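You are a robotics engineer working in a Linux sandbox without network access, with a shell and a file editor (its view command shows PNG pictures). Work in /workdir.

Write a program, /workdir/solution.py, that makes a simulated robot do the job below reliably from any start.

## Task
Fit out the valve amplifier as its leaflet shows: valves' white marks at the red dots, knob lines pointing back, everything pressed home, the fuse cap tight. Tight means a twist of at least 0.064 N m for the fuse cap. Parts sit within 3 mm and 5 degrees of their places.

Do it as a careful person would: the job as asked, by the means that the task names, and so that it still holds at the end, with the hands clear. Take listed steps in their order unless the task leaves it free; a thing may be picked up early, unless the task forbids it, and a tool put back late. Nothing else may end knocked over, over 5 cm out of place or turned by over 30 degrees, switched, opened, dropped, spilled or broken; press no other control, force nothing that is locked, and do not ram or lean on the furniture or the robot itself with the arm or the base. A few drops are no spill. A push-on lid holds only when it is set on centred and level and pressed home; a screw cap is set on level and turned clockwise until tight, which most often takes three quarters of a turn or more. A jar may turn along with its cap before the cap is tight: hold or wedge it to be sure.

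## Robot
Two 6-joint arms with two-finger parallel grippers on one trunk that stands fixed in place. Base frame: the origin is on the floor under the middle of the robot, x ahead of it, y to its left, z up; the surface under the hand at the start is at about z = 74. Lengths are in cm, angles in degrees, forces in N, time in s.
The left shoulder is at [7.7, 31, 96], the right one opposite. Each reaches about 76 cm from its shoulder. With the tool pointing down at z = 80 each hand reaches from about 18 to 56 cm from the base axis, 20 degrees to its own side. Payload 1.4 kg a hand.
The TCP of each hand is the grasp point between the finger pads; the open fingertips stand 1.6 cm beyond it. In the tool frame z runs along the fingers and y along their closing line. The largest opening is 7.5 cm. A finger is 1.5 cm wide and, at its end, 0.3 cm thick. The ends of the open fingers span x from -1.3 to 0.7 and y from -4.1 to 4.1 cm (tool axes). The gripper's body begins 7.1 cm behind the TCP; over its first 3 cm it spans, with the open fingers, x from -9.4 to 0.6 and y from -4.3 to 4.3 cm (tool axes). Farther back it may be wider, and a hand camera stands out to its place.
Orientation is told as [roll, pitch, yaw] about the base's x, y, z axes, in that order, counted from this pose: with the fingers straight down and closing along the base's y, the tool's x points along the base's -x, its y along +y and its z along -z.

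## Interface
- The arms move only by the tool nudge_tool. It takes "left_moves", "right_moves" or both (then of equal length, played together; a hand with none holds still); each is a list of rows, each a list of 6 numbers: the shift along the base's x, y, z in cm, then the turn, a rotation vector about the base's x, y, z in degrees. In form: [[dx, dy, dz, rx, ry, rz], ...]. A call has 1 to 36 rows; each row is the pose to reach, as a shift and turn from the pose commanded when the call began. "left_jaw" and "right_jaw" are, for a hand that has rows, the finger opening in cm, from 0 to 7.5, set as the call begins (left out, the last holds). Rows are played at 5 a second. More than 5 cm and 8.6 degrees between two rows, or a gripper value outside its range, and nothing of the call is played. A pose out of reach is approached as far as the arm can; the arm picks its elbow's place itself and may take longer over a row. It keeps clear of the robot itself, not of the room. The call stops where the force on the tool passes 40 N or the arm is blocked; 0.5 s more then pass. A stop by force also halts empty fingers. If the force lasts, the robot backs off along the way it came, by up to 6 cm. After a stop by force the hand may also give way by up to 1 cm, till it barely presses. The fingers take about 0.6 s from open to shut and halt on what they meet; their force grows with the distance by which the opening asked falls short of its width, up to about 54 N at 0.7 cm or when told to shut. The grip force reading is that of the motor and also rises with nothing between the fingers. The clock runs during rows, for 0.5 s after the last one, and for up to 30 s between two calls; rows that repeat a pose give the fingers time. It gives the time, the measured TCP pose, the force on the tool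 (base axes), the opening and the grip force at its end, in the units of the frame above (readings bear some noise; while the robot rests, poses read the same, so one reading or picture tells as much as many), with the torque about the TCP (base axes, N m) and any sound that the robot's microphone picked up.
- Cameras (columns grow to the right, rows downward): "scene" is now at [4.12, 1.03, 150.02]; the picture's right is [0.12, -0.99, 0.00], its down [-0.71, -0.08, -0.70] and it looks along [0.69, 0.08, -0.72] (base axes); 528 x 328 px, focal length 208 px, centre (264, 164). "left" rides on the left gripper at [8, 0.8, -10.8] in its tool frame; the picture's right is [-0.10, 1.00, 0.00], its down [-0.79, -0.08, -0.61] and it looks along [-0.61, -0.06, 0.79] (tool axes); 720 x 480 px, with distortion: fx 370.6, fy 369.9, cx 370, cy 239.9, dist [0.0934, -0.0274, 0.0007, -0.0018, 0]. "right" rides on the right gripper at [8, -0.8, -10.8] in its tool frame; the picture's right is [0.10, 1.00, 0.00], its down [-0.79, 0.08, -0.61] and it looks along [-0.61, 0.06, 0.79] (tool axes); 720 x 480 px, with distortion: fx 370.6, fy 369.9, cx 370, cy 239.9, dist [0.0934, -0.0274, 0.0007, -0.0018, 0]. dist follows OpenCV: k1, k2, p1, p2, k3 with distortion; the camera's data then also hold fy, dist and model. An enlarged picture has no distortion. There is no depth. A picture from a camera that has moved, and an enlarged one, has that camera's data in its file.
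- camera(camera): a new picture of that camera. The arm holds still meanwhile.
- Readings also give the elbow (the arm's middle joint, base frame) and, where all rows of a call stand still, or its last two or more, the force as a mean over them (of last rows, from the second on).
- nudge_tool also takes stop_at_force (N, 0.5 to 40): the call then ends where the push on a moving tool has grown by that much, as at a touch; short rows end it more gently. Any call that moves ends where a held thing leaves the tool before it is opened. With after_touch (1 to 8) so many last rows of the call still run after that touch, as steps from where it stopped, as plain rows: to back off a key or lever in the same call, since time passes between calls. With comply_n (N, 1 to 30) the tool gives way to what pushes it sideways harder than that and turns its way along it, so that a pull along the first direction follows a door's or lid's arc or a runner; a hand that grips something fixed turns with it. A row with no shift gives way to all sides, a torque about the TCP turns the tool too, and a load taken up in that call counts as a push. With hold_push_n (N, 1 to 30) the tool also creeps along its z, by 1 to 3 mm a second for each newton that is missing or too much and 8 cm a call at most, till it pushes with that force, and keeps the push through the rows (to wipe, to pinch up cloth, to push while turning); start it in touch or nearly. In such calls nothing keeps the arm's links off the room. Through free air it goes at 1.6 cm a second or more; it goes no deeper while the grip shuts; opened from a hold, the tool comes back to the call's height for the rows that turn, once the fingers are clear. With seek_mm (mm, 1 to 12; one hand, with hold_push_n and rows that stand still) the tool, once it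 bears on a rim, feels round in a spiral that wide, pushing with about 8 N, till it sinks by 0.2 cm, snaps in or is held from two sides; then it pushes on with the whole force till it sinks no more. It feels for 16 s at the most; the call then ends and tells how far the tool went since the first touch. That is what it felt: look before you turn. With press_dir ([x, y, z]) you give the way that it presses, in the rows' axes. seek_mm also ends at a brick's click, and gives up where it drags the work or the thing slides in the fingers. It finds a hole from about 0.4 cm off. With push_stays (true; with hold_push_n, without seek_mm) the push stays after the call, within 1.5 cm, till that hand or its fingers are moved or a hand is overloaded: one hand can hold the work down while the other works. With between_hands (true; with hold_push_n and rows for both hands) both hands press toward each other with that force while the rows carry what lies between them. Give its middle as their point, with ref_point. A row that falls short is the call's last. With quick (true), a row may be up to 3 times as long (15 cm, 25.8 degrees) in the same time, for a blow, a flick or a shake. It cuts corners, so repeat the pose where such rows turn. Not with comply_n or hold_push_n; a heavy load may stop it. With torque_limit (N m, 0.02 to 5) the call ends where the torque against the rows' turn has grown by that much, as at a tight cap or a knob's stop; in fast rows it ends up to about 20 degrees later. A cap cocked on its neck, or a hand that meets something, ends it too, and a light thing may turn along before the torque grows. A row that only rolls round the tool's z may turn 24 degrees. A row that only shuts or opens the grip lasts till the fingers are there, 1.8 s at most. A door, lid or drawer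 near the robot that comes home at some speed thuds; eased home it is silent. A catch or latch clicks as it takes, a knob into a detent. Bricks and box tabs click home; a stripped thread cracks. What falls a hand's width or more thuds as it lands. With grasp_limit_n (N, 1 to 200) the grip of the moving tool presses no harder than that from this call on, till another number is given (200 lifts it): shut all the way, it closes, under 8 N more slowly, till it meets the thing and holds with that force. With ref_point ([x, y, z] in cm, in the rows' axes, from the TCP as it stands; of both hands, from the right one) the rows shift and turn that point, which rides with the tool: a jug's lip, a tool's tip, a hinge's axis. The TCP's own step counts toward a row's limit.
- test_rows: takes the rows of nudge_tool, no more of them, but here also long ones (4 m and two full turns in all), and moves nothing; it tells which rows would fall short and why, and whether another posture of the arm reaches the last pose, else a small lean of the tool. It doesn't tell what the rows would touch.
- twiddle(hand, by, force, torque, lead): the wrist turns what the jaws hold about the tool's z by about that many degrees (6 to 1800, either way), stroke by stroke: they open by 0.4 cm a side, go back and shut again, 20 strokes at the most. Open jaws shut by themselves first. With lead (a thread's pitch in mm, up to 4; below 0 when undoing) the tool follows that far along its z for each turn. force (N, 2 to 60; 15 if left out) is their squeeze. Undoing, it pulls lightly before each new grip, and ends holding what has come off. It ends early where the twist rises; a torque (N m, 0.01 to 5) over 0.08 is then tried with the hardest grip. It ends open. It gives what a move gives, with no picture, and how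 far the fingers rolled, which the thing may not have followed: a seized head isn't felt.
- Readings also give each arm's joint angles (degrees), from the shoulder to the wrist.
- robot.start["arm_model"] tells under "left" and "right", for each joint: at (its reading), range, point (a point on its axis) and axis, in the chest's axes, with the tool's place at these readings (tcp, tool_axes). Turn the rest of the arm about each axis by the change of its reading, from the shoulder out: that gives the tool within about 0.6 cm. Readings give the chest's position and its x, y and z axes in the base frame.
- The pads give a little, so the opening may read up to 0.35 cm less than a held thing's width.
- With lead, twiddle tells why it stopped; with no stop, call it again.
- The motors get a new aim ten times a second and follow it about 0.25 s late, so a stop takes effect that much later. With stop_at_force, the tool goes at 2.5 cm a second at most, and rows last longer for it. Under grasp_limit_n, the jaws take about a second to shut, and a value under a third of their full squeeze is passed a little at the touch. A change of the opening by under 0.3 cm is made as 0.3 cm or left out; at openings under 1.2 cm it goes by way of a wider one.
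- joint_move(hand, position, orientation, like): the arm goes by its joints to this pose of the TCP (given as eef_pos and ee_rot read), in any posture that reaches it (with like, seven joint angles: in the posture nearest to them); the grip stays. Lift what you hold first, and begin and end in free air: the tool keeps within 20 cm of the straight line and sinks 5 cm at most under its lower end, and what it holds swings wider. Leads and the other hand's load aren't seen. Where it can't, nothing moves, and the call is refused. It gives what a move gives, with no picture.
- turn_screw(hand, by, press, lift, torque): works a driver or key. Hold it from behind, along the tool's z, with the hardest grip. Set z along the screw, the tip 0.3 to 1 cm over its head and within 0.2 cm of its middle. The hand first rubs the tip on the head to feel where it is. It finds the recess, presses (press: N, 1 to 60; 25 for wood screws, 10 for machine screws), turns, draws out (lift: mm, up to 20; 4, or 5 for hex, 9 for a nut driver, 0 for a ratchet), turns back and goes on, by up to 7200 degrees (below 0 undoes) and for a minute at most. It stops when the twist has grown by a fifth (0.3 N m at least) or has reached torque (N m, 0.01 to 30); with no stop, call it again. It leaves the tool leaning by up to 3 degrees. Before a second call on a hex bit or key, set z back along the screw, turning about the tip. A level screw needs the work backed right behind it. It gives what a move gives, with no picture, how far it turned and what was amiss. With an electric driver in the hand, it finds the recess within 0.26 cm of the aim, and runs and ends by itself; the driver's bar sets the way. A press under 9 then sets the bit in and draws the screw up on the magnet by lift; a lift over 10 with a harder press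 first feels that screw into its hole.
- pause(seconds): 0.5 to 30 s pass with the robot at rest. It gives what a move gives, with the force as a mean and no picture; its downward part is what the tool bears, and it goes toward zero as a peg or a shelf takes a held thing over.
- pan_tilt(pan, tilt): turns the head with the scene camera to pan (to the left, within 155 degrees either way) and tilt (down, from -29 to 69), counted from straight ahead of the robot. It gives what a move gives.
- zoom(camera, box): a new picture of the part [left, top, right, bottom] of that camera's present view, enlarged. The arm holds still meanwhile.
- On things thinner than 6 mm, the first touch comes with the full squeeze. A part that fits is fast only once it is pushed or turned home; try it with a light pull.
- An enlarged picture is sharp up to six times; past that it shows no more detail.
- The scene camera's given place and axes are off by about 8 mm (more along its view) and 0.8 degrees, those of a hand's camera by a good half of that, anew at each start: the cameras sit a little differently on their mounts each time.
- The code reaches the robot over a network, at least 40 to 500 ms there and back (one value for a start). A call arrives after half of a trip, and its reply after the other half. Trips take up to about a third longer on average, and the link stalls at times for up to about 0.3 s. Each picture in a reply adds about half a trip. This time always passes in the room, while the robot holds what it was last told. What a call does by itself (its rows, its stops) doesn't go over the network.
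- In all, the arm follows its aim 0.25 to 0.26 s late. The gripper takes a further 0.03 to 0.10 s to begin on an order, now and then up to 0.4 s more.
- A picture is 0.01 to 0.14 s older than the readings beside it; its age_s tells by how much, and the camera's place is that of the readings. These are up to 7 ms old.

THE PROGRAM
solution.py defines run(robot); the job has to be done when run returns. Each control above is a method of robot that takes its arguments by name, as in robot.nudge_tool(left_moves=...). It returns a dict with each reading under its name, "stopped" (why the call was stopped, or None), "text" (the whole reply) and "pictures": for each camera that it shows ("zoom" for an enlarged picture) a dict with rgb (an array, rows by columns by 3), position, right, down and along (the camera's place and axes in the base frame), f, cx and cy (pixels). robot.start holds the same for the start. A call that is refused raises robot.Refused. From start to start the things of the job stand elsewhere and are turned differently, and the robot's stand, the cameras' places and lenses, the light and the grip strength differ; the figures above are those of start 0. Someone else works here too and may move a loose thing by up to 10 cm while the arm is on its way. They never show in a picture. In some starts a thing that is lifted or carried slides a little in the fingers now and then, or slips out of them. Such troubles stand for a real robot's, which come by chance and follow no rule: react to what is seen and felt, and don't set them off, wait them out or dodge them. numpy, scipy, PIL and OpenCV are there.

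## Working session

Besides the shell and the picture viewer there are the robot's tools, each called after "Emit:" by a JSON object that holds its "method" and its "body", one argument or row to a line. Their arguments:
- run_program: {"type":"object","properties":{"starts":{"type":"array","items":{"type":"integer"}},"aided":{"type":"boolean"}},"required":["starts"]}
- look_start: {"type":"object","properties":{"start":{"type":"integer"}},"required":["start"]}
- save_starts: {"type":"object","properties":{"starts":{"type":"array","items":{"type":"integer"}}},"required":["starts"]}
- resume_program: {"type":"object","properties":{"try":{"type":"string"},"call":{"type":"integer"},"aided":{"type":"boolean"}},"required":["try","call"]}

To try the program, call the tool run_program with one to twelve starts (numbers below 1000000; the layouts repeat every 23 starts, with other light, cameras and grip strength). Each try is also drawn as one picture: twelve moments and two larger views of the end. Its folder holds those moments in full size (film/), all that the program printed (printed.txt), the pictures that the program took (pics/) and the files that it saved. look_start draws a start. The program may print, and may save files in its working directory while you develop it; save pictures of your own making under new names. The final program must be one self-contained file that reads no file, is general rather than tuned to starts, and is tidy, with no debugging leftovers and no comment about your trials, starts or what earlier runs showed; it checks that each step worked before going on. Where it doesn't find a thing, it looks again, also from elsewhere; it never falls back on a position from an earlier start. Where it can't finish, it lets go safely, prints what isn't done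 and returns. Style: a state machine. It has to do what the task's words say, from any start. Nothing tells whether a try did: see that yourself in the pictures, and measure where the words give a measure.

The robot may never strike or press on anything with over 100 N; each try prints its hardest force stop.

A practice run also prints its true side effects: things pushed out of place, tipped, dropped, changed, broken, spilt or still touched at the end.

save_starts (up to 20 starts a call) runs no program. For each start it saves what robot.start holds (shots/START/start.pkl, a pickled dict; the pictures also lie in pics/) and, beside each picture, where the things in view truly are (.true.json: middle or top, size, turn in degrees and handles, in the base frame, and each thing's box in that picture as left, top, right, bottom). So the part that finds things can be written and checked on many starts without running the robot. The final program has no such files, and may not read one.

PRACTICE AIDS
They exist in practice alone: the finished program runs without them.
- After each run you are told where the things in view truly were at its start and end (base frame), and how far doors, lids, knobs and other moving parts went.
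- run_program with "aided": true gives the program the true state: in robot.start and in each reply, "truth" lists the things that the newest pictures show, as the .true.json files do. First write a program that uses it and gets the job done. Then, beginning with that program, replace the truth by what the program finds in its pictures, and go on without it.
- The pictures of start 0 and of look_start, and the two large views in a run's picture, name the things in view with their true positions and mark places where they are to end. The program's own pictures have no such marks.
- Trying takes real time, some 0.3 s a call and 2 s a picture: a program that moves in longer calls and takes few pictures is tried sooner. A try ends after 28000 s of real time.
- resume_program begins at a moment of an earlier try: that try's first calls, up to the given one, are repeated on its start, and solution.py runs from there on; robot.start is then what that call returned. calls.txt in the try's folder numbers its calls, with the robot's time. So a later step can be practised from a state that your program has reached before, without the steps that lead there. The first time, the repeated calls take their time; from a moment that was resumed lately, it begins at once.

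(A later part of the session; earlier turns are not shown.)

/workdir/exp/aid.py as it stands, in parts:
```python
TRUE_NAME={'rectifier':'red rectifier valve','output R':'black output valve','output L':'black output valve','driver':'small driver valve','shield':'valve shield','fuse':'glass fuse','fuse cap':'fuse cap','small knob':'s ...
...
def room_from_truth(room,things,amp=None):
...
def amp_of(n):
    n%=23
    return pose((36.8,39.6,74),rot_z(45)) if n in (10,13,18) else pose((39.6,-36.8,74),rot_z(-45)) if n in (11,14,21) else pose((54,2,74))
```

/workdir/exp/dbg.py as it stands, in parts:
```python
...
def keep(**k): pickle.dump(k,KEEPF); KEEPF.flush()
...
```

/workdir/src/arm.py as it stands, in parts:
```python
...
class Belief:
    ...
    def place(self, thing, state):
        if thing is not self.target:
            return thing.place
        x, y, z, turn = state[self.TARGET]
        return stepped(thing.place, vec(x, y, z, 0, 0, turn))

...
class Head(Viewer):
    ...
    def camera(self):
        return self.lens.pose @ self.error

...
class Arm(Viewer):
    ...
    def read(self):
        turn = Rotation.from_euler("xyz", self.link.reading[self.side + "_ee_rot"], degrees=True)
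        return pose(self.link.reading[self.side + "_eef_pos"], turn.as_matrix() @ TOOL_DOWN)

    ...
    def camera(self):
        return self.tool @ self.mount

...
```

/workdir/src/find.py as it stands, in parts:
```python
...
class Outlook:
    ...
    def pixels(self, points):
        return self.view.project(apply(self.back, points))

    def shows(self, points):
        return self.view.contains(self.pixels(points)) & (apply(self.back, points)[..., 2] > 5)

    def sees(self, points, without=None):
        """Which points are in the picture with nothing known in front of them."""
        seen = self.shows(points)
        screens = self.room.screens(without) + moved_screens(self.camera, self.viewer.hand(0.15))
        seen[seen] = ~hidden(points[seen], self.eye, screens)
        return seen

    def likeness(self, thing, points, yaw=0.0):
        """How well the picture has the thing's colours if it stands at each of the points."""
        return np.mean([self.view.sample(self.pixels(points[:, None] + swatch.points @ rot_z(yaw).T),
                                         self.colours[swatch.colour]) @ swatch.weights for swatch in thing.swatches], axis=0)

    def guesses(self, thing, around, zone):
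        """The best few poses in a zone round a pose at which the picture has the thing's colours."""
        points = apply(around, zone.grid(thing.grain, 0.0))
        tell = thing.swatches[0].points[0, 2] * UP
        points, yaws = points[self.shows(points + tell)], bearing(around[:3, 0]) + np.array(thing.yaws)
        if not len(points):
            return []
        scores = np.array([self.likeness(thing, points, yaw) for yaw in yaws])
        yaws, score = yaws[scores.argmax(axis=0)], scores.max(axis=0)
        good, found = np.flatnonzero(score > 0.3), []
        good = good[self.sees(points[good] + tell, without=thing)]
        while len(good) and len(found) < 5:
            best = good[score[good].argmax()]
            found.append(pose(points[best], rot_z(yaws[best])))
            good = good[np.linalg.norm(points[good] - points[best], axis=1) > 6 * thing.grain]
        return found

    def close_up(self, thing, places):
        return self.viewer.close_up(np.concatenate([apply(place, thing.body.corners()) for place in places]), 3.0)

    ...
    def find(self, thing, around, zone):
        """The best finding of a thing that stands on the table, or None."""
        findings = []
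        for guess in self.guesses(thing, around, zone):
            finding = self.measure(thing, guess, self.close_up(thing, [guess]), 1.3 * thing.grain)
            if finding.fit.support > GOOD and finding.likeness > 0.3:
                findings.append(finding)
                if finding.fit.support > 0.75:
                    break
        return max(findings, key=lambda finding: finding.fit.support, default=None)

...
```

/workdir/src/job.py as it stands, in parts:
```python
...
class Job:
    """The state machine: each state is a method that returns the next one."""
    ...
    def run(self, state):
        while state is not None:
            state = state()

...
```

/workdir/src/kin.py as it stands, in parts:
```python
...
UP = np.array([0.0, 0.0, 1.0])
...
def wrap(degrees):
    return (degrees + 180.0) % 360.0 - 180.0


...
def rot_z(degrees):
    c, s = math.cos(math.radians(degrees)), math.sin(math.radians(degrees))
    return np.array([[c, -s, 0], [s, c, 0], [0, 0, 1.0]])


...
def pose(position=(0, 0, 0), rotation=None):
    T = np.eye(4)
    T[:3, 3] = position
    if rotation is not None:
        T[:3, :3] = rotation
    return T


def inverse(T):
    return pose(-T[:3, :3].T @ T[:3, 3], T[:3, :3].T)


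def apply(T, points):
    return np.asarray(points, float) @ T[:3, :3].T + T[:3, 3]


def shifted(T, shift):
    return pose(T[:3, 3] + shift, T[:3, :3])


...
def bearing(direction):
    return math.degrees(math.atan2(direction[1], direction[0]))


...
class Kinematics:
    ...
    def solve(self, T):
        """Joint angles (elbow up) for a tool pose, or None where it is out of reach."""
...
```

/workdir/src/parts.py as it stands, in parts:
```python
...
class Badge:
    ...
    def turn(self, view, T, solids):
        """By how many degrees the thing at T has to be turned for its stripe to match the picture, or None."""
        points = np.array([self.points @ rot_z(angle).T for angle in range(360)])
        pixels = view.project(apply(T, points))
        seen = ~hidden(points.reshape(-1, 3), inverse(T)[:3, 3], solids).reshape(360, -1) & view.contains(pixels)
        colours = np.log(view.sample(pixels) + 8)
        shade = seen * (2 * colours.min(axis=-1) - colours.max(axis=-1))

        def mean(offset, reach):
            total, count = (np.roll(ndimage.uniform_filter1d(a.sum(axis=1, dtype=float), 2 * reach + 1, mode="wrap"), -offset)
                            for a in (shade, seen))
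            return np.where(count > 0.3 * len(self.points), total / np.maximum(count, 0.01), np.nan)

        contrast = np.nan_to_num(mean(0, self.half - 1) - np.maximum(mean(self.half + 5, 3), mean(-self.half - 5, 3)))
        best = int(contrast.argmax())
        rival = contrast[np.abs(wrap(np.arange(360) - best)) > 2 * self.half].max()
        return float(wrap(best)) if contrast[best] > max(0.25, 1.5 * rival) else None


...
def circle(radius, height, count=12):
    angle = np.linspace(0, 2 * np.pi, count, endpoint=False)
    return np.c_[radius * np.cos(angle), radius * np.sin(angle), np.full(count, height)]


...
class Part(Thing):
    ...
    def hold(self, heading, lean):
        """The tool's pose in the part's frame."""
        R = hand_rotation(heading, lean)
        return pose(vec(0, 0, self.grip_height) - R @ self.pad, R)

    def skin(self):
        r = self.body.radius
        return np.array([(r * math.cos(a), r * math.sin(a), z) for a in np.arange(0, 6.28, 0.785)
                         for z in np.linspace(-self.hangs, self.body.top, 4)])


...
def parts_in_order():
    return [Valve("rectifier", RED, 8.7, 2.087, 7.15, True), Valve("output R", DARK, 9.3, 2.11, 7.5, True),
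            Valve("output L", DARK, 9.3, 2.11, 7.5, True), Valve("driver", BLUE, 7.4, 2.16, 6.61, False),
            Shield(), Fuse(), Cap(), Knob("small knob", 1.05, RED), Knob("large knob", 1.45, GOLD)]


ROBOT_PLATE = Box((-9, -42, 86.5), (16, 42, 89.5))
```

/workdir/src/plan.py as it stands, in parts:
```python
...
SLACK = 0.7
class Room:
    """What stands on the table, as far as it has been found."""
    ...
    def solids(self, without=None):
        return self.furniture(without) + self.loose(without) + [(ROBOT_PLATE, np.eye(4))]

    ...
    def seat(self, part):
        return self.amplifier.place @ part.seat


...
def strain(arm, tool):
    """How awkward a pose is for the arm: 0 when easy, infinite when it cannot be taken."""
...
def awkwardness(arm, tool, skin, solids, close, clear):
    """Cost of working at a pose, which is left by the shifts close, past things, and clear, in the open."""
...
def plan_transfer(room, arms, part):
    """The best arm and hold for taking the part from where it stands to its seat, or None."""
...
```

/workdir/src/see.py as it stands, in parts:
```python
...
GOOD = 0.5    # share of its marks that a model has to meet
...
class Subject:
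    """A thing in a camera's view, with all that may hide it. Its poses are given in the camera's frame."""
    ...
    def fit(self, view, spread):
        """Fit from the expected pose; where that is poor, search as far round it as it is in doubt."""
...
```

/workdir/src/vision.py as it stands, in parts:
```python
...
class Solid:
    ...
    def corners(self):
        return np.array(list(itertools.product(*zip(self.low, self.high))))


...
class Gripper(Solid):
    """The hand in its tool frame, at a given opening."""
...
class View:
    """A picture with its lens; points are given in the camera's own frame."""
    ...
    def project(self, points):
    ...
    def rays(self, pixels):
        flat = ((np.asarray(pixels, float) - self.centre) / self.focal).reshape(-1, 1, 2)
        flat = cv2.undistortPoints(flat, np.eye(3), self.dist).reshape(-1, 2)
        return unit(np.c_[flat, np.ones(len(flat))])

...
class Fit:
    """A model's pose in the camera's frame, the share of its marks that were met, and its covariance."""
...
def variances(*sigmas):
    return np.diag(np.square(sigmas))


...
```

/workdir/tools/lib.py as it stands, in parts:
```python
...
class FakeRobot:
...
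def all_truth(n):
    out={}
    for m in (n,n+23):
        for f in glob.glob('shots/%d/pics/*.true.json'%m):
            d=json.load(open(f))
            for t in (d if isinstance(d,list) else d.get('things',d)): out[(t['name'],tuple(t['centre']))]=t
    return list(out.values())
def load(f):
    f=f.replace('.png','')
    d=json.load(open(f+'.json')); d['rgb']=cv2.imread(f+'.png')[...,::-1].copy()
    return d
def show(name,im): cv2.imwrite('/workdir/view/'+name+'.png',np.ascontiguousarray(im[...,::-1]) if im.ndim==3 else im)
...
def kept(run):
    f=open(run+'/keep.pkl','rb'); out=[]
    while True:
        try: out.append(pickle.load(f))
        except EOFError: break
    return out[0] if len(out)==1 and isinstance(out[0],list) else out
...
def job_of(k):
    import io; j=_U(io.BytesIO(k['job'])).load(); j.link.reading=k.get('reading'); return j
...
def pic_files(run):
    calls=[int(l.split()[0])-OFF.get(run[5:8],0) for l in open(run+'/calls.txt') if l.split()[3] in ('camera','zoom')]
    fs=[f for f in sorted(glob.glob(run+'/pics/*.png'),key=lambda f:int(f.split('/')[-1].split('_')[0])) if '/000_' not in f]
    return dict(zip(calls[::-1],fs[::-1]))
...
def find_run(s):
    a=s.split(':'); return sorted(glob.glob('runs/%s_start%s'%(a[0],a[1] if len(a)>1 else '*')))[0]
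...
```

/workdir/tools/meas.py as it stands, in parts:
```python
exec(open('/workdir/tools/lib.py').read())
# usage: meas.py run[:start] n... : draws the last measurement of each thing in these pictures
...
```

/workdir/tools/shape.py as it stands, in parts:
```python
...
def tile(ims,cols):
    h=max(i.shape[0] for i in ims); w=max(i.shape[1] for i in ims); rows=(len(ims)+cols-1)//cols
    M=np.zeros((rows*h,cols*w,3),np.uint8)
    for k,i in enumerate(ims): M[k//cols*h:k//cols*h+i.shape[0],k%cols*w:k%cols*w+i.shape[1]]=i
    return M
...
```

```bash
cd /workdir && grep -E "measure (valve|fuse block)|outlook" runs/029_start11/log.txt | cut -c1-140; grep -E "measure (rect|out|dri)" runs/029_start11/log.txt | tail -4;  grep -E "measure (valve)|outlook" runs/029_start14/log.txt | cut -c1-140; grep -E "measure (rect|out|dri)" runs/029_start14/log.txt | tail -4; grep -E "outlook|small" runs/029_start21/log.txt
```

```text
  #4 outlook scene eye=[ -0.05  -6.24 148.61]
  #8 outlook scene eye=[  1.59  -4.5  148.53]
  #12 outlook scene eye=[  1.35  -5.03 147.4 ]
  #13 measure valve block guess=[ 22.93 -44.84] -> [ 20.85 -46.9 ] -50 s=0.48/55 like=0.16 0.2s
  #14 measure valve block guess=[ 27.32 -49.17] -> [ 27.89 -46.62] -51 s=0.35/62 like=-0.02 0.3s
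  #15 measure valve block guess=[ 55.82 -25.29] -> [ 53.66 -27.66] -27 s=0.20/81 like=0.18 0.2s
  #16 measure valve block guess=[ 49.55 -19.1 ] -> [ 48.01 -21.3 ] -30 s=0.13/91 like=0.11 0.3s
  #17 measure valve block guess=[ 21.1  -50.46] -> [ 19.71 -47.85] -50 s=0.80/94 like=0.54 0.3s
  #19 measure fuse block guess=[ 52.2  -21.94] -> [ 51.53 -23.25] -112 s=0.50/174 like=0.78 0.2s
  #20 measure fuse block guess=[ 50.38 -24.71] -> [ 51.05 -24.68] -54 s=0.36/95 like=0.49 0.2s
  #21 measure fuse block guess=[ 53.36 -23.54] -> [ 52.79 -24.14] -120 s=0.25/168 like=0.36 0.3s
  #22 measure fuse block guess=[ 56.17 -31.8 ] -> [ 54.31 -32.69] -135 s=0.57/72 like=0.28 0.2s
  #23 measure fuse block guess=[ 51.54 -26.31] -> [ 51.66 -24.89] -22 s=0.72/93 like=0.32 0.2s
  #38 outlook right eye=[ 14.42 -42.98 105.04]
  #18 measure rectifier guess=[ 24.78 -48.31] -> [ 24.78 -48.37] -150* s=0.72/313 like=0.65 0.2s
  #18 measure output R guess=[ 20.17 -42.78] -> [ 20.17 -42.84] -151* s=0.75/256 like=0.50 0.2s
  #18 measure output L guess=[ 19.26 -52.92] -> [ 19.26 -53.  ] -92* s=0.71/391 like=0.65 0.2s
  #18 measure driver guess=[ 14.64 -47.39] -> [ 14.65 -47.4 ] -50 s=0.43/71 like=0.00 0.1s
  #3 outlook scene eye=[  1.6   -4.34 148.44]
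  #7 outlook scene eye=[  1.15  -5.2  148.64]
  #11 outlook scene eye=[  2.15  -5.68 148.41]
  #12 measure valve block guess=[ 25.28 -49.26] -> [ 23.9  -49.93] -49 s=0.60/56 like=0.29 0.3s
  #13 measure valve block guess=[ 20.88 -52.32] -> [ 21.35 -52.16] -49 s=0.73/91 like=0.59 0.3s
  #14 measure valve block guess=[ 56.69 -28.44] -> [ 56.86 -28.57] -36 s=0.26/76 like=0.21 0.3s
  #15 measure valve block guess=[ 25.21 -55.49] -> [ 22.19 -53.12] -49 s=0.54/124 like=0.28 0.4s
  #16 measure valve block guess=[ 50.54 -22.14] -> [ 48.7 -24.7] -35 s=0.16/89 like=0.08 0.3s
  #30 outlook right eye=[ 11.54 -40.86 104.24]
  #17 measure rectifier guess=[ 26.43 -52.51] -> [ 26.43 -52.58] -152* s=0.65/299 like=0.62 0.2s
  #17 measure output R guess=[ 21.7  -47.08] -> [ 21.69 -47.13] -20* s=0.68/392 like=0.75 0.2s
  #17 measure output L guess=[ 21.   -57.24] -> [ 21.   -57.32] -91* s=0.70/392 like=0.58 0.2s
  #17 measure driver guess=[ 16.27 -51.81] -> [ 16.25 -51.84] -4* s=0.75/369 like=0.51 0.2s
  #5 outlook scene eye=[  0.68  -5.54 148.53]
  #8 outlook scene eye=[  1.29  -4.92 148.55]
  #12 outlook scene eye=[  1.5   -6.9  146.51]
  #29 outlook right eye=[ 22.91 -48.92 100.57]
  #33 outlook right eye=[  8.53 -45.96 104.59]
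  #34 measure small knob guess=[ 11.62 -48.23] -> [ 11.67 -48.68] -41* s=0.94/211 like=0.88 0.2s
CMP small knob [-0.07  0.08] -0
```

```bash
cd /workdir && cat > tools/pics.py <<'E'
exec(open('/workdir/tools/lib.py').read())
# usage: pics.py run:start n... [run:start n...] : montage of the pictures taken in these calls
ims=[]; W=int(os.environ.get('W',528))
for a in sys.argv[1:]:
    if ':' in a: run=find_run(a); F=pic_files(run); continue
    im=load(F[int(a)])['rgb']; im=(255*(im/255)**float(os.environ.get('G',.8))).astype(np.uint8); im=cv2.resize(im,(W,W*2//3),interpolation=cv2.INTER_AREA if im.shape[1]>W else cv2.INTER_CUBIC)
    cv2.putText(im,'%s %s'%(run[5:],a),(3,14),0,.5,(255,255,0),1); ims.append(im)
show('a',tile(ims,min(1600//W,len(ims))))
E
python3 tools/pics.py 029:11 12 18 19 029:14 11 17 029:21 12
```

```text
(no output)
```

View /workdir/view/a.png

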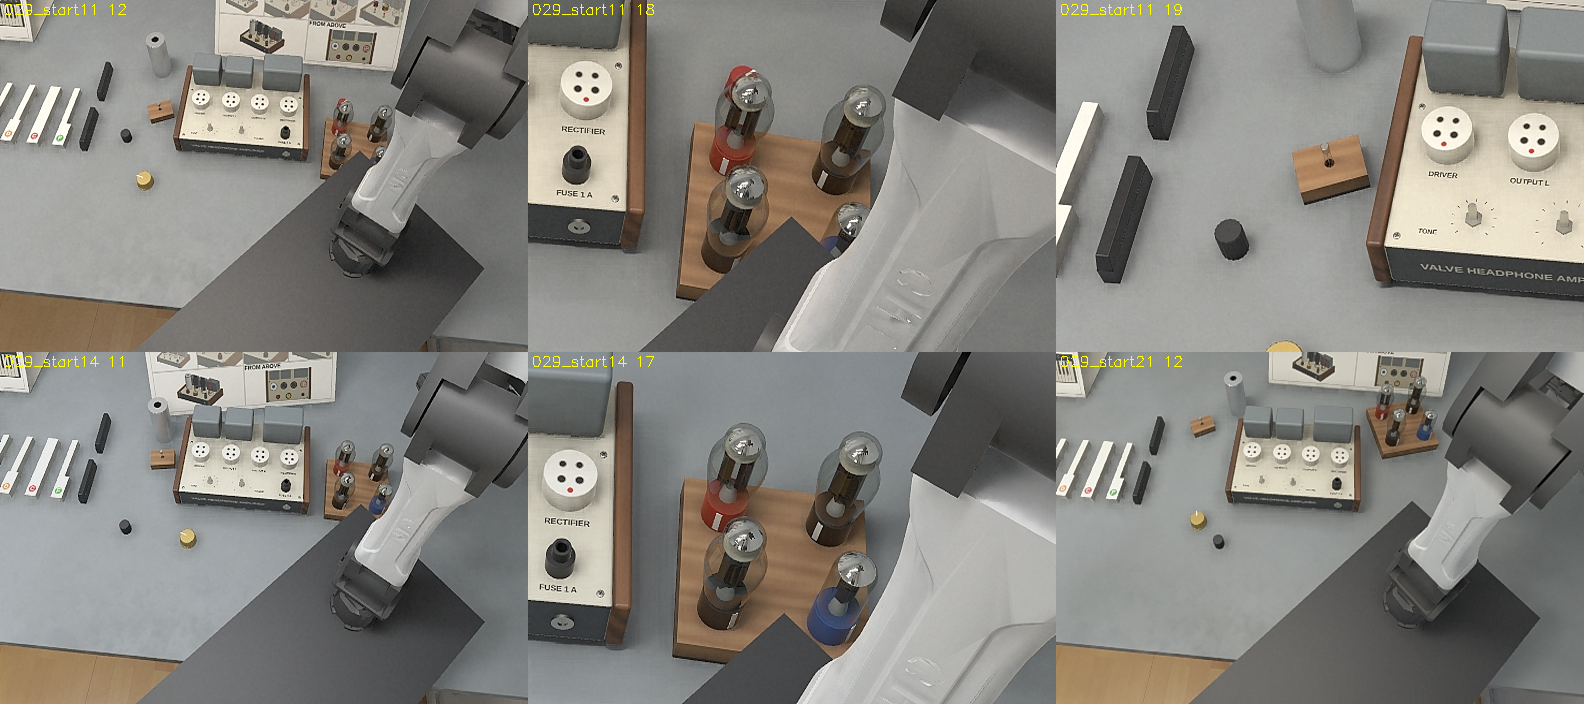

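```bash
cd /workdir && python3 - <<'E'
p='/workdir/src/parts.py'; s=open(p).read()
s=s.replace("        return float(wrap(best)) if contrast","        self.last = contrast[best], rival, best\n        return float(wrap(best)) if contrast")
open(p,'w').write(s)
E
cat > /tmp/t.py <<'E'
exec(open('/workdir/tools/lib.py').read())
for run in sorted(glob.glob('runs/02[89]*')):
    K=kept(run); F=pic_files(run); last={k['name']:k for k in K if k['kind']=='measure'}; n=int(run.split('start')[1]); T=[k for k in K if k['kind']=='truth'][0]['truth']; out=[]
    for k in last.values():
        j=job_of(k); new={p.name:p for p in parts_in_order()}; th=[t for t in j.room.parts if t.name==k['name']]
        if not th or not th[0].badge or k['viewer']!='scene': continue
        th=th[0]; th.badge=new[th.name].badge; v=View(load(F[k['n']])); sub=Subject(th,inverse(j.head.camera)@k['guess'],j.head,j.room)
        c=[t for t in T if t['name']==TRUE_NAME[th.name]]
        if not c: continue
        tr=min(c,key=lambda t:np.linalg.norm(k['place'][:2,3]-t['centre'][:2]))
        t=sub.turn(v,Fit(k['T'],1,1,None)); c,r,b=th.badge.last; eye=inverse(k['T'])[:3,3]
        out.append('%s %s%.0f c%.2f/%.2f g%.0f'%(th.name[:3],'' if t is not None else '?',wrap(b+bearing((j.head.camera@k['T'])[:3,0])-tr['yaw']-90),c,r,abs(wrap(b+180-bearing(eye)))))
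    print(n,' | '.join(out))
E
python3 /tmp/t.py
```

```text
10 rec -79 c0.32/0.00 g88 | out -1 c1.99/0.38 g41 | out -1 c2.33/0.47 g24 | dri 0 c0.55/0.03 g64 | sma 0 c2.09/0.04 g25
2 rec -0 c2.78/0.25 g14 | out 1 c0.77/0.35 g70 | out -1 c2.31/0.25 g0 | dri ?-26 c0.17/0.02 g64 | sma -0 c1.81/0.03 g40 | lar -1 c1.25/0.02 g37
11 rec -79 c0.39/0.07 g89 | out -130 c0.34/0.00 g88 | out -1 c2.26/0.38 g23 | dri ?-44 c0.00/0.00 g22 | lar 1 c1.06/0.02 g42
13 rec -2 c2.55/0.21 g2 | out -1 c1.19/0.24 g51 | out -1 c1.96/0.28 g15 | dri -3 c0.40/0.01 g71 | sma -1 c1.38/0.07 g0 | lar 1 c1.06/0.04 g1
14 rec -84 c0.33/0.00 g89 | out -2 c1.56/0.40 g44 | out -3 c2.29/0.43 g21 | dri -1 c0.59/0.08 g69 | lar -1 c0.93/0.01 g46
18 rec ?114 c0.18/0.00 g89 | out -1 c1.86/0.20 g23 | out -5 c0.79/0.29 g43 | dri -0 c0.74/0.06 g46 | sma -0 c1.35/0.03 g16 | lar 0 c0.96/0.04 g35
21 rec -1 c2.59/0.23 g7 | out 1 c0.73/0.33 g62 | out -0 c2.01/0.18 g7 | dri ?-5 c0.08/0.02 g77 | lar -0 c1.17/0.01 g15
22 rec -0 c2.75/0.36 g5 | out -1 c1.73/0.35 g46 | out -0 c2.45/0.34 g18 | dri -1 c0.53/0.08 g69 | sma 1 c1.70/0.07 g37 | lar -0 c1.11/0.03 g3
3 rec -81 c0.27/0.00 g89 | out -1 c1.34/0.26 g42 | out -1 c1.99/0.25 g22 | dri -1 c0.43/0.03 g66 | sma 1 c1.07/0.02 g36 | lar -1 c0.92/0.02 g26
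6 rec 0 c2.83/0.27 g1 | out -0 c1.54/0.31 g51 | out -0 c2.36/0.35 g15 | dri -2 c0.49/0.07 g72 | sma 1 c1.77/0.02 g19 | lar -0 c1.06/0.01 g14
```

```bash
cd /workdir && python3 - <<'E'
p='/workdir/src/parts.py'; s=open(p).read()
s=s.replace("        self.last = contrast[best], rival, best\n","")
s=s.replace('''        best = int(contrast.argmax())
''','''        across, along = np.gradient(pixels.mean(axis=1), axis=0), pixels[:, -1] - pixels[:, 0]
        area = np.abs(across[:, 0] * along[:, 1] - across[:, 1] * along[:, 0])
        contrast[area < 0.28 * area.max()] = 0.0
        best = int(contrast.argmax())
''').replace("max(0.25, 1.5 * rival)","max(0.35, 1.5 * rival)")
open(p,'w').write(s)
p='/workdir/src/find.py'; s=open(p).read()
a=s.index('        points, yaws = points[self.shows'); b=s.index('    def close_up(self, thing')
s=s[:a]+'''        points, options = points[self.shows(points + tell)], []
        for yaw in bearing(around[:3, 0]) + np.array(thing.yaws if len(points) else []):
            score = self.likeness(thing, points, yaw)
            options.append(np.c_[points, np.full(len(points), yaw), score][score > 0.3])
        options, found = np.concatenate(options or [np.zeros((0, 5))]), []
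        options = options[self.sees(options[:, :3] + tell, without=thing)]
        while len(options) and len(found) < 5:
            best = options[options[:, 4].argmax()]
            found.append(pose(best[:3], rot_z(best[3])))
            options = options[(np.linalg.norm(options[:, :3] - best[:3], axis=1) > 6 * thing.grain)
                              | (np.abs(wrap(2 * (options[:, 3] - best[3]))) > 50)]
        return found

'''+s[b:]
s=s.replace('''            if finding.fit.support > GOOD and finding.likeness > 0.3:
                findings.append(finding)
                if finding.fit.support > 0.75:
                    break
        return max(findings, key=lambda finding: finding.fit.support, default=None)''','''            if finding.fit.support > 0.6 and finding.likeness > 0.4:
                findings.append(finding)
                if finding.fit.support > 0.75:
                    break
        return max(findings, key=lambda finding: finding.fit.support + finding.likeness, default=None)''')
open(p,'w').write(s)
E
cat tools/plans.py; cat > tools/plans.py <<'E'
exec(open('/workdir/tools/lib.py').read())
def layout_truth(n):
    T=all_truth(n)+[t for f in glob.glob('shots/%d/pics/*.true.json'%n) for t in json.load(open(f))]
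    for r in glob.glob('runs/0[2-9]*_start*'):
        if int(r.split('start')[1])%23==n and int(r[5:8])>=28 and os.path.exists(r+'/keep.pkl'):
            T+=[t for k in kept(r) if k['kind']=='truth' for t in k['truth']]
    return list({(t['name'],tuple(t['centre'])):t for t in T}.values())
def setup(n):
    j=Job(FakeRobot(n)); room_from_truth(j.room,layout_truth(n),amp_of(n)); return j
if __name__=='__main__':
  if os.environ.get('X'): exec(os.environ['X'])
  for n in map(int,sys.argv[1:]):
    j=setup(n); out=[]; t=time.time()
    for p in j.room.parts:
        if p.place is None: out.append(p.name+' unknown')
        else:
            pl=plan_transfer(j.room,j.arms,p); out.append(p.name[:3]+(' NONE' if pl is None else ' %s%d/%d/%d c%.1f'%(pl.arm.side[0],pl.lean,pl.pick_heading,pl.seat_heading,pl.cost)))
        p.place=j.room.seat(p); p.holder=j.room.amplifier
    print(n,' | '.join(out),'%.0fs'%(time.time()-t))
E
X='Knob.leans=range(-40,56,5)' python3 tools/plans.py 10 18 13 11 14 21
```

```text
exec(open('/workdir/tools/lib.py').read())
for n in map(int,sys.argv[1:]):
    link=Link(FakeRobot(n)); arms=[Arm(link,s) for s in ('left','right')]
    room=Room(); room_from_truth(room,all_truth(n),amp_of(n)); out=[]; t=time.time()
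    for p in room.parts:
        if p.place is None: out.append(p.name[:3]+'?'); p.place=room.seat(p); continue
        pl=plan_transfer(room,arms,p)
        out.append(p.name[:3]+(':NONE' if pl is None else ':%s%d/%d/%d=%.1f'%(pl.arm.side[0].upper(),pl.lean,pl.pick_heading,pl.seat_heading,pl.cost)))
        p.place=room.seat(p)
    print(n,' '.join(out),'%.0fs'%(time.time()-t),flush=True)Traceback (most recent call last):
  File "/workdir/tools/plans.py", line 13, in <module>
    j=setup(n); out=[]; t=time.time()
  File "/workdir/tools/plans.py", line 9, in setup
    j=Job(FakeRobot(n)); room_from_truth(j.room,layout_truth(n),amp_of(n)); return j
                                                ~~~~~~~~~~~~^^^
  File "/workdir/tools/plans.py", line 7, in layout_truth
    return list({(t['name'],tuple(t['centre'])):t for t in T}.values())
                  ~^^^^^^^^
TypeError: string indices must be integers, not 'str'
```

```bash
cd /workdir && python3 -c "
import json;d=json.load(open('shots/10/pics/000_scene.true.json'));print(type(d),list(d.keys()))"; sed -i "s/T=all_truth(n)+.*/T=all_truth(n)/" tools/plans.py; X='Knob.leans=range(-40,56,5)' python3 tools/plans.py 10 18 13 11 14 21
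```

```text
<class 'dict'> ['time_s', 'things']
10 rec l35/-10/-10 c1.1 | out l30/-20/-20 c1.1 | out l40/0/0 c2.3 | dri l35/-50/-50 c2.2 | shi l25/-15/0 c0.7 | fus l25/-30/-10 c2.0 | fus l35/-15/-20 c2.1 | sma l35/10/10 c2.4 | lar NONE 11s
18 rec l35/0/0 c1.2 | out l25/-10/-10 c0.8 | out l40/0/0 c1.9 | dri l30/-30/-30 c1.3 | shi l25/-30/0 c0.7 | fus l25/30/-10 c2.1 | fus l40/-75/-20 c4.1 | sma l35/10/10 c2.3 | lar NONE 10s
13 rec l30/-20/-20 c0.7 | out l25/-20/-20 c1.2 | out l35/-10/-10 c1.3 | dri l30/-50/-50 c1.9 | shi l25/30/0 c0.7 | fus l25/-30/-10 c2.0 | fus l35/0/-20 c1.8 | sma l35/10/10 c2.1 | lar NONE 10s
11 rec r20/0/0 c0.7 | out r10/30/30 c2.3 | out r20/50/50 c1.2 | dri r15/10/10 c3.1 | shi r35/15/0 c1.5 | fus r25/-15/0 c2.2 | fus r35/60/-10 c1.4 | sma r45/40/40 c4.4 | lar r30/0/0 c1.5 10s
14 rec r20/10/10 c0.7 | out r15/30/30 c1.6 | out r25/50/50 c1.1 | dri r20/0/0 c1.0 | shi r30/45/0 c1.2 | fus r25/-15/0 c2.3 | fus r35/105/-10 c1.4 | sma r35/10/10 c1.7 | lar r30/0/0 c1.7 9s
21 rec r25/0/0 c0.5 | out r25/-10/-10 c0.8 | out r25/50/50 c1.1 | dri r20/-10/-10 c1.1 | shi r30/45/0 c1.5 | fus r30/0/0 c2.8 | fus r35/105/-10 c1.6 | sma NONE | lar r30/0/0 c1.7 9s
```

```bash
cd /workdir && cat > /tmp/t.py <<'E'
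__name__='x'; exec(open('/workdir/tools/plans.py').read())
for n,name in ((13,'large knob'),(10,'large knob'),(18,'large knob'),(21,'small knob')):
    j=setup(n); room=j.room
    for p in room.parts:
        if p.name==name: part=p; break
        p.place=room.seat(p)
    arm=j.arms[n==21]; solids=room.solids(without=part); seat=room.seat(part)
    wide, snug = (np.concatenate(Gripper(part.width + extra).skin()) for extra in (2 * SLACK, 0.7))
    print(n,name,part.place[:2,3],bearing(part.place[:3,0]))
    for lean in range(-40,56,10):
        a=b=''
        for turn in range(-180,180,10):
            tool = part.place @ part.hold(turn, lean); back=-tool[:3,2]
            s=max(strain(arm,shifted(tool,x)) for x in (0,3*UP,3*back,7*back,8*UP,11*back)); c=awkwardness(arm, tool, wide, solids, (3 * UP, 3 * back, 7 * back), (8 * UP, 11 * back))
            a+='.' if strain(arm,tool)==math.inf else ',' if s==math.inf else 'x' if c==math.inf else str(min(9,int(c)))
            tool=seat@part.hold(turn,lean); c=awkwardness(arm, tool, snug, solids, [2.5 * UP], [(part.gates[0] + 4) * UP])
            b+='.' if strain(arm,tool)==math.inf else 'x' if c==math.inf else str(min(9,int(c)))
        print('%3d'%lean,a[:18],a[18:],'  ',b[:18],b[18:])
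E
python3 /tmp/t.py
```

```text
13 large knob [19.5 47.1] 64.0
-40 ...xxxxxxxxxx,,,,, ,,,,xxxxxxxxxx....    .21119x9xxxxx....x xxxxxxxxxxx.......
-30 ...xxxxxxxxxxxxxxx 64310000001xxx....    ..1003xxxxxxxxxxxx xxxxxxxxxxx.......
-20 ....xxxxxxxxxxxxxx 10000000004xx.....    ..10017xxxxxxxxxxx xxxxxxxxxx........
-10 ....xxxxxxxxxxxxxx xx100000013x......    ..2008xxxxxxxxxxxx xxxxxxxxxx........
  0 .....xxxxxxxxxxxxx xx4000020xxx......    ...1xxxxxxxxxxxxxx xxxxxxxxx.........
 10 ......9xx8xxxxxxxx xx932x421x,.......    ....xxxxxxxxxxxxxx xxxxxxxxx.........
 20 .......7124xxxxxxx xxxxxx624,........    ....xxxxxxxxxxxxxx xxxxxxxx..........
 30 .......,,33xxxxxxx xxxxxx9x,.........    .....xxxxxxxxxxxx2 15xxxxx...........
 40 ........,,7xxx.... ...xxx,,..........    ......xxxxxxx55411 111226............
 50 .........,,,x..... ...x,,,...........    .......xxxxx23...2 111114............
10 large knob [18.6 34. ] 85.0
-40 xxxxxxxxxxxxxxxxxx xxxxxxxx........xx    .21119x9xxxxx....x xxxxxxxxxxx.......
-30 xxxxxxxxxxxxxxxxxx xxxxxxx..........x    ..1003xxxxxxxxxxxx xxxxxxxxxxx.......
-20 xxxxxxxxxxxxxxxxxx xxxxxx............    ..10017xxxxxxxxxxx xxxxxxxxxx........
-10 xxxxxxxxxxxxxxxxxx xxxxxx............    ..2008xxxxxxxxxxxx xxxxxxxxxx........
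  0 xxxxxxxxxxxxxxxxxx xxxxxx...........x    ...1xxxxxxxxxxxxxx xxxxxxxxx.........
 10 ,xxxxxxxxxxxxxxxxx xxxxx,............    ....xxxxxxxxxxxxxx xxxxxxxxx.........
 20 .,,xxx............ xxx,..............    ....xxxxxxxxxxxxxx xxxxxxxx..........
 30 ...,,............. ,,,...............    .....xxxxxxxxxxxx2 15xxxxx...........
 40 ....,,............ ,.................    ......xxxxxxx55411 111226............
 50 ......,........... ..................    .......xxxxx23...2 111114............
18 large knob [19.8 38.2] 96.00000000000001
-40 xxxxxxxxxxxxxxxxxx xxxxxxxx........xx    .21119x9xxxxx....x xxxxxxxxxxx.......
-30 xx3xxxxxxxxxxxxxxx xxxxxxx..........x    ..1003xxxxxxxxxxxx xxxxxxxxxxx.......
-20 xxxxxxxxxxxxxxxxxx xxxxxxx..........x    ..10017xxxxxxxxxxx xxxxxxxxxx........
-10 xxxxxxxxxxxxxxxxxx xxxxxxx..........x    ..2008xxxxxxxxxxxx xxxxxxxxxx........
  0 xxxxxxxxxxxxxxxxxx xxxxxxx..........x    ...1xxxxxxxxxxxxxx xxxxxxxxx.........
 10 ,xxxxxxxxxxxxxxxxx xxxxx,............    ....xxxxxxxxxxxxxx xxxxxxxxx.........
 20 .,,xxxxxxxxxxxxxxx xxx,,.............    ....xxxxxxxxxxxxxx xxxxxxxx..........
 30 ...,,xx..........x x,,...............    .....xxxxxxxxxxxx2 15xxxxx...........
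 40 ....,,,.........., ,,................    ......xxxxxxx55411 111226............
 50 .....,,.........., ,.................    .......xxxxx23...2 111114............
21 small knob [ 12.2 -47.3] -41.0
-40 ..,xxxxxxxxxx,,,,, xxxxxxxxxxx,......    3.........xxxxxxxx ...........x111111
-30 ..xxx3000000011111 0000xxxxxxx.......    ..........xxxxxxxx xx......xxx9000001
-20 ..xxx8101245313553 1005xxxxxxx.......    ...........xxxxxxx xxxxxxxxxxxx900001
-10 ..xxxx518xxxxxxxxx xx4xxxxxxxx.......    ...........xxxxxxx xxxxxxxxxxxxxx0001
  0 ...xxxxx4xxxxxxxxx xxxxxxxxxx........    ...........xxxxxxx xxxxxxxxxxxxxxx10.
 10 ....xxxxxxxxxxxxxx xxxxxxxxx.........    ............xxxxxx xxxxxxxxxxxxxxxx4.
 20 .....,xxxxxxxxxxxx xxxxxxx,..........    ............xxxxxx xxxxxxxxxxxxxxxx..
 30 ......,,xxxx...... .xxxx,,...........    .............xxxx5 2599xxxxxxxxxxxx..
 40 .......,,,x....... ..x,,,............    ..............5211 0000157xxxxxxxx...
 50 ........,,,....... ..,,,.............    ...............111 1110002xxxxxxx....
```

```bash
cd /workdir && sed -i 's/arm=j.arms\[n==21\]/arm=j.arms[n!=21]/; s/range(-40,56,10)/range(10,66,10)/' /tmp/t.py && python3 /tmp/t.py
```

```text
13 large knob [19.5 47.1] 64.0
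 10 .................. ..................    .................. ..................
 20 .................. ..................    .................. ..................
 30 .................. ..................    .................. ..................
 40 .................. ..................    .................. ..................
 50 .................. ..................    .................. ..................
 60 .................. ..................    .................. .1114.............
10 large knob [18.6 34. ] 85.0
 10 .................. ..................    .................. ..................
 20 .................. ..................    .................. ..................
 30 .................. ..................    .................. ..................
 40 .................. ..................    .................. ..................
 50 ..............xxxx xxx,..............    .................. ..................
 60 .............xxxxx xxxxx.............    .................. .111x.............
18 large knob [19.8 38.2] 96.00000000000001
 10 .................. ..................    .................. ..................
 20 .................. ..................    .................. ..................
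 30 .................. ..................    .................. ..................
 40 .................. ..................    .................. ..................
 50 .................. ..................    .................. ..................
 60 ..............xxxx x.................    .................. .1115.............
21 small knob [ 12.2 -47.3] -41.0
 10 .................. ..................    .................. ..................
 20 .................. ..................    .................. ..................
 30 .................. ..................    .................. ..................
 40 .................. ..................    .................. ..................
 50 .................. ..................    ...............211 2.................
 60 .................. ..................    .............11000 001...............
```

```bash
cd /workdir && cat > /tmp/t.py <<'E'
exec(open('/workdir/tools/lib.py').read())
ims=[]
def over(v,cam,W=np.eye(4)):
    im=(255*(v.rgb/255)**.6).astype(np.uint8).copy(); c=ROBOT_PLATE.corners()
    for a,b in itertools.combinations(c,2):
        if (a!=b).sum()==1:
            P=apply(inverse(cam)@W,np.linspace(a,b,160)); P=P[(P[:,2]>2)&(np.abs(P[:,:2]/P[:,2:]).max(1)<1.1)]
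            for p in v.project(P): cv2.circle(im,tuple(np.round(p).astype(int)),1,(0,255,0) if a[2]>88 and b[2]>88 else (255,0,255),-1)
    return cv2.resize(im,(720,480))
for f in ('runs/013_start10/pics/005_right','runs/013_start10/pics/008_right'):
    v=View(load(f)); ims.append(over(v,v.pose))
for run,n in (('runs/028_start10',29),('runs/029_start21',33)):
    k=[k for k in kept(run) if k['kind']=='outlook' and k['n']==n][0]; j=job_of(k); v=View(load(pic_files(run)[n])); a=j.arms[k['name']=='right']
    ims.append(over(v,a.camera,j.room.amplifier.place@inverse(amp_of(int(run.split('start')[1]))@pose((-.2,.1,0)))))
show('a',tile(ims,2))
E
python3 /tmp/t.py
```

```text
(no output)
```

View /workdir/view/a.png

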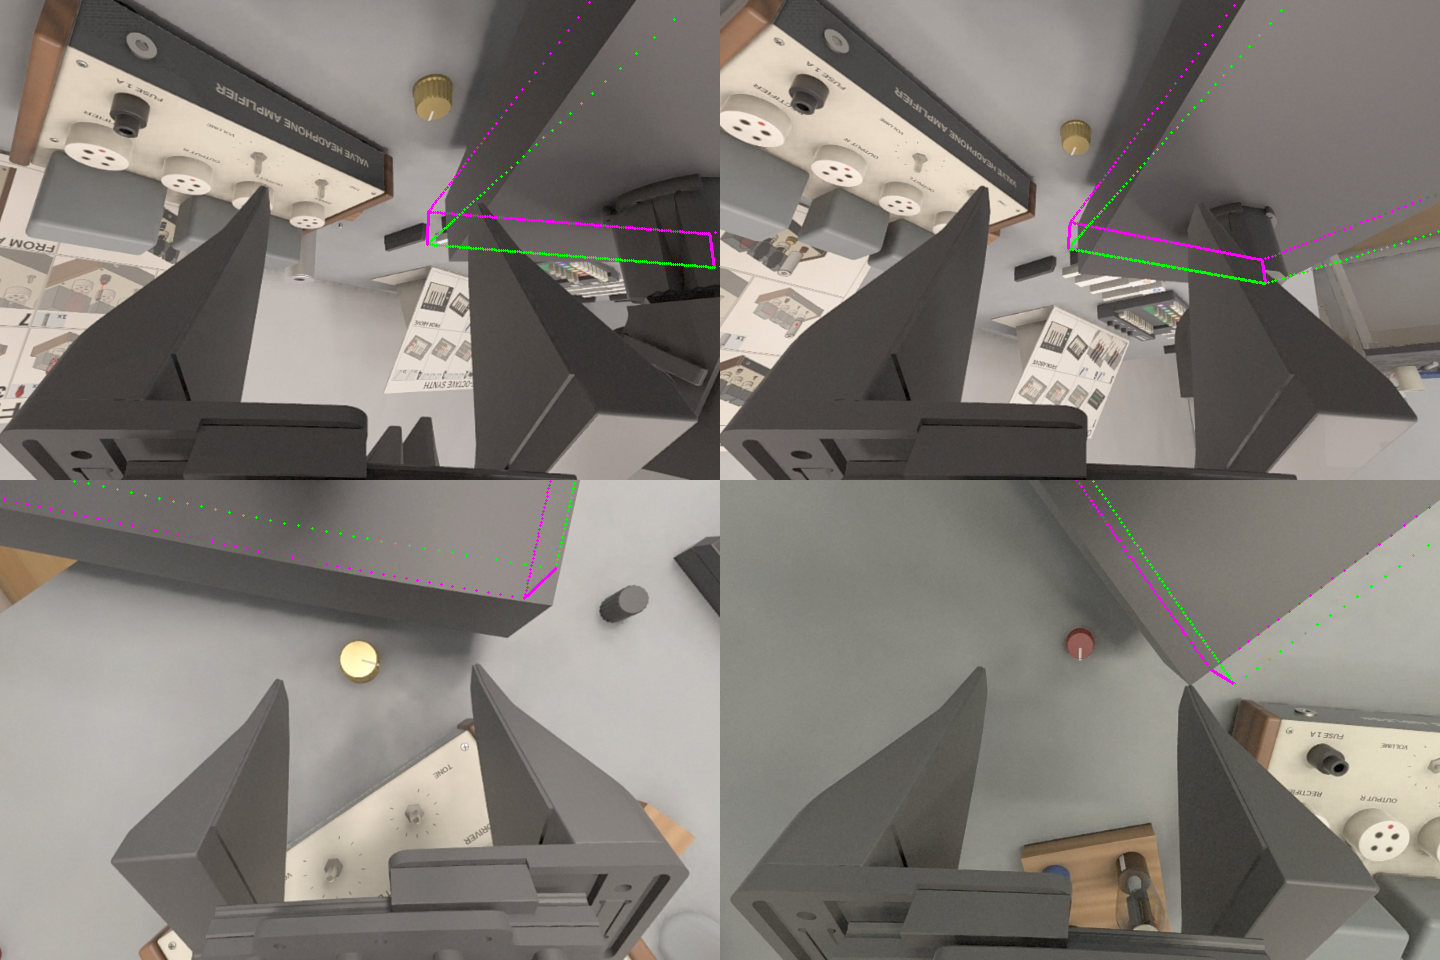

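```bash
cd /workdir && cat > /tmp/t.py <<'E'
exec(open('/workdir/tools/lib.py').read())
class V:
    def __init__(s,cam,hand): s.camera=cam; s.h=hand
    def hand(s,m): return s.h
def calib(v,cam,n,hand):
    room=Room(); room.amplifier.place=amp_of(n)@pose((-.2,.1,0)); e=inverse(cam)@room.amplifier.place
    f=Subject(room.amplifier,e,V(cam,hand),room).fit(v,variances(1,1,.7,2,2,2)); print('amp',f.support,f.count); return room.amplifier.place@inverse(f.T)
obs=[]
for f in ('runs/013_start10/pics/005_right','runs/013_start10/pics/008_right'):
    v=View(load(f)); obs.append((v,calib(v,v.pose,10,[(Gripper(7.5),inverse(Job(FakeRobot(10)).arms[1].mount),.3)])))
for run,n in (('runs/028_start10',29),('runs/029_start21',33),('runs/029_start21',29),('runs/029_start11',38),('runs/029_start11',12),('runs/029_start13',None),('runs/029_start21',12)):
    k=[k for k in kept(run) if k['kind']=='outlook' and (k['n']==n or n is None)][-1]; j=job_of(k); v=View(load(pic_files(run)[k['n']])); a=j.head if k['name']=='scene' else j.arms[k['name']=='right']; N=int(run.split('start')[1])
    cam=amp_of(N)@pose((-.2,.1,0))@inverse(j.room.amplifier.place)@a.camera
    obs.append((v,cam if k['name']=='scene' or (N,n)==(21,33) else calib(v,cam,N,a.hand(.2))))
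pickle.dump([(v.__dict__,c) for v,c in obs],open('/tmp/obs.pkl','wb'))
E
python3 /tmp/t.py; cat > /tmp/t2.py <<'E'
exec(open('/workdir/tools/lib.py').read())
obs=[]
for d,c in pickle.load(open('/tmp/obs.pkl','rb')): v=View.__new__(View); v.__dict__=d; obs.append((v,c))
def ray(k,p): v,c=obs[k]; return c[:3,3],c[:3,:3]@v.rays([p])[0]
def tri(*a):
    A=np.zeros((3,3)); b=np.zeros(3)
    for k,p,m in a:
        o,d=ray(k,p); o=o*(1,m,1); d=d*(1,m,1); M=np.eye(3)-np.outer(d,d); A+=M; b+=M@o
    return np.linalg.solve(A,b)
print('top',tri((2,(551,124),1),(6,(362,153*328/352),-1),(8,(358,151*328/352),-1)))
o,d=ray(2,(507,157)); 
for z in (78,80,82,84): print(o+d*(z-o[2])/d[2])
def over(v,cam,B):
    im=(255*(v.rgb/255)**.6).astype(np.uint8).copy(); c=B.corners()
    for a,b in itertools.combinations(c,2):
        if (a!=b).sum()==1:
            P=apply(inverse(cam),np.linspace(a,b,60)); P=P[(P[:,2]>2)&(np.abs(P[:,:2]/P[:,2:]).max(1)<1.1)]
            for p in v.project(P): cv2.circle(im,tuple(np.round(p).astype(int)),1,(0,255,0) if min(a[2],b[2])>B.middle[2] else (255,0,255),-1)
    return cv2.resize(im,(528,352))
B=eval(sys.argv[1]); show('a',tile([over(v,c,B) for v,c in obs],3))
E
python3 /tmp/t2.py "Box((-8,-41,83),(16,41,89))"
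```

```text
amp 0.267347086488811 306
amp 0.25374681960306894 223
amp 1.0 34
amp 0.9166667 12
amp 0.893326895577567 196
top [15.88 43.53 85.09]
[15.71 43.73 78.  ]
[16.28 43.2  80.  ]
[16.84 42.67 82.  ]
[17.41 42.15 84.  ]
```

View /workdir/view/a.png

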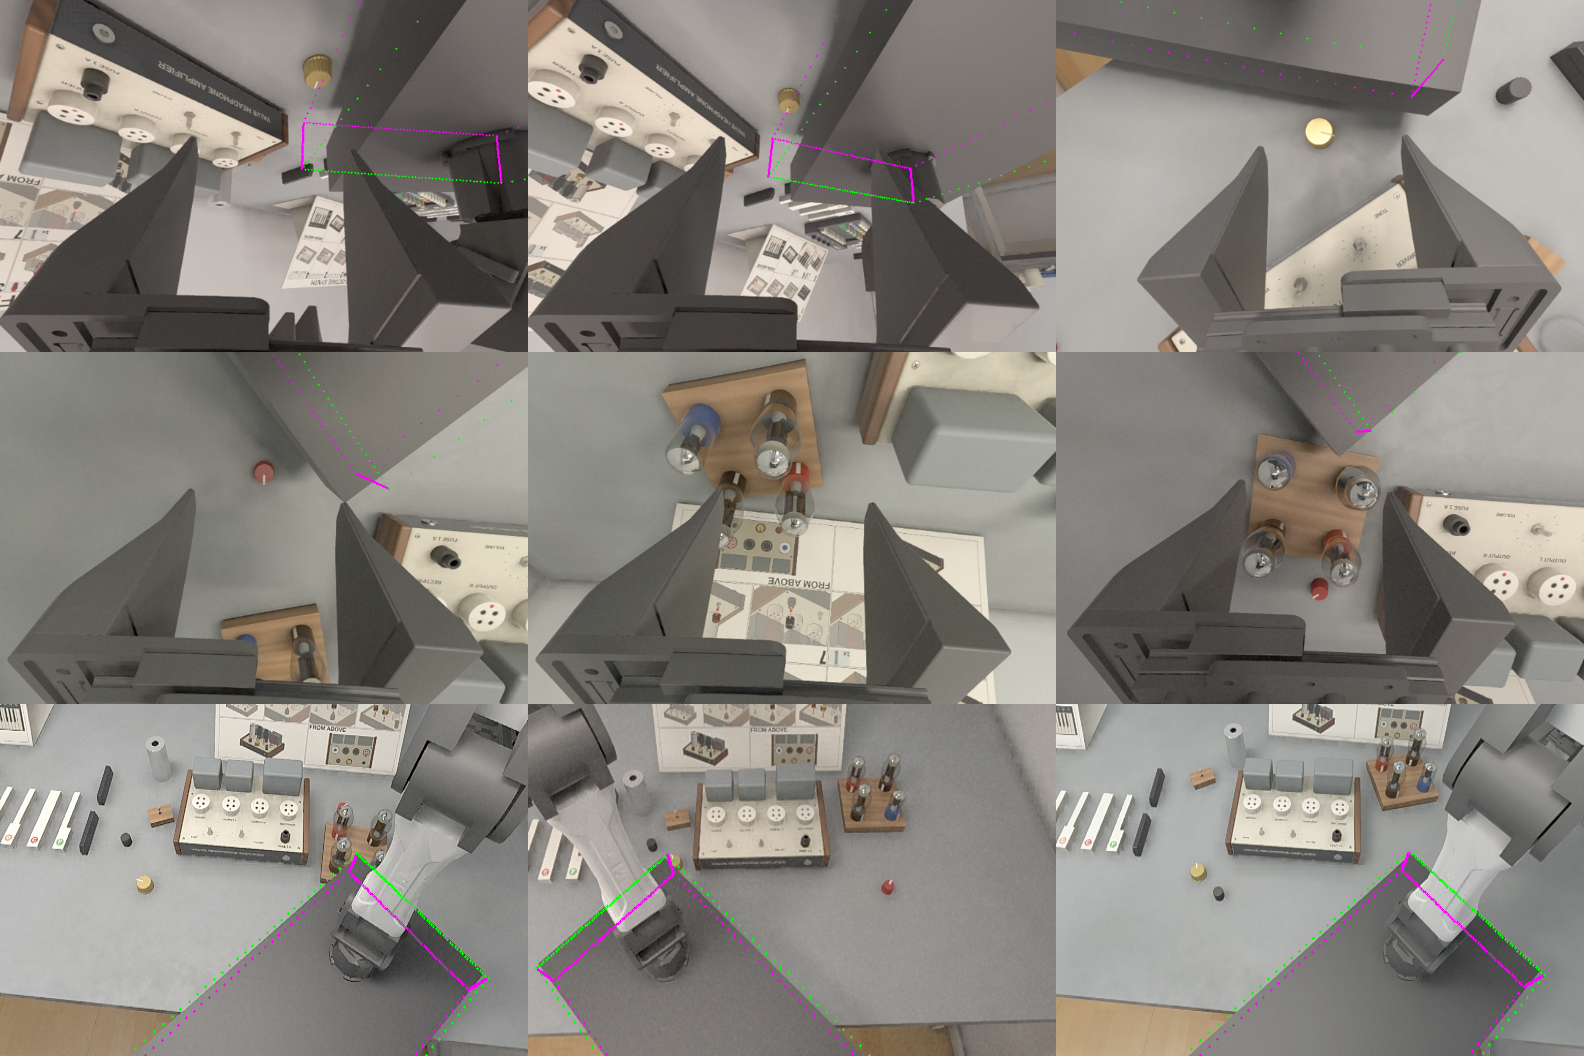

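```bash
cd /workdir && cat >> /tmp/t2.py <<'E'
s=720/528
print(tri((5,(285*s,102*s),-1),(6,(362,153*328/352),-1),(8,(358,151*328/352),-1)))
print(tri((5,(285*s,102*s),-1),(2,(551,124),1)),tri((5,(285*s,102*s),-1),(3,(469,205),-1)))
for k,p in ((5,(285*s,102*s)),(6,(362,153*328/352)),(8,(358,151*328/352)),(6,(484,268*328/352)),(2,(551,124)),(2,(507,157)),(3,(469,205))):
    o,d=ray(k,p); print(k,o,[ (o+d*(z-o[2])/d[2])[:2].round(1).tolist() for z in (76,78,80,82,84,86)])
E
python3 /tmp/t2.py "Box((-9,-43,78),(15,43,84))" | tail -9
```

```text
[15.88 43.06 85.84]
[16.25 43.07 86.16] [16.26 43.1  85.76]
5 [ 14.15 -43.62 105.06] [[17.3, -42.7], [17.1, -42.7], [16.9, -42.8], [16.6, -42.9], [16.4, -42.9], [16.2, -43.0]]
6 [  1.37  -5.62 147.4 ] [[18.0, -49.1], [17.5, -47.9], [17.1, -46.7], [16.6, -45.4], [16.1, -44.2], [15.7, -43.0]]
8 [  2.02  -5.43 146.51] [[17.9, -49.2], [17.5, -47.9], [17.0, -46.7], [16.6, -45.4], [16.1, -44.2], [15.7, -42.9]]
6 [  1.37  -5.62 147.4 ] [[-9.2, -49.2], [-8.9, -48.0], [-8.6, -46.7], [-8.3, -45.5], [-8.0, -44.3], [-7.7, -43.1]]
2 [ 22.83  37.11 103.15] [[12.4, 46.7], [13.2, 46.0], [13.9, 45.3], [14.7, 44.6], [15.5, 43.9], [16.2, 43.2]]
2 [ 22.83  37.11 103.15] [[15.1, 44.3], [15.7, 43.7], [16.3, 43.2], [16.8, 42.7], [17.4, 42.1], [18.0, 41.6]]
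3 [  9.01 -44.49 104.59] [[20.0, -42.5], [19.3, -42.7], [18.5, -42.8], [17.7, -43.0], [16.9, -43.1], [16.2, -43.2]]
```

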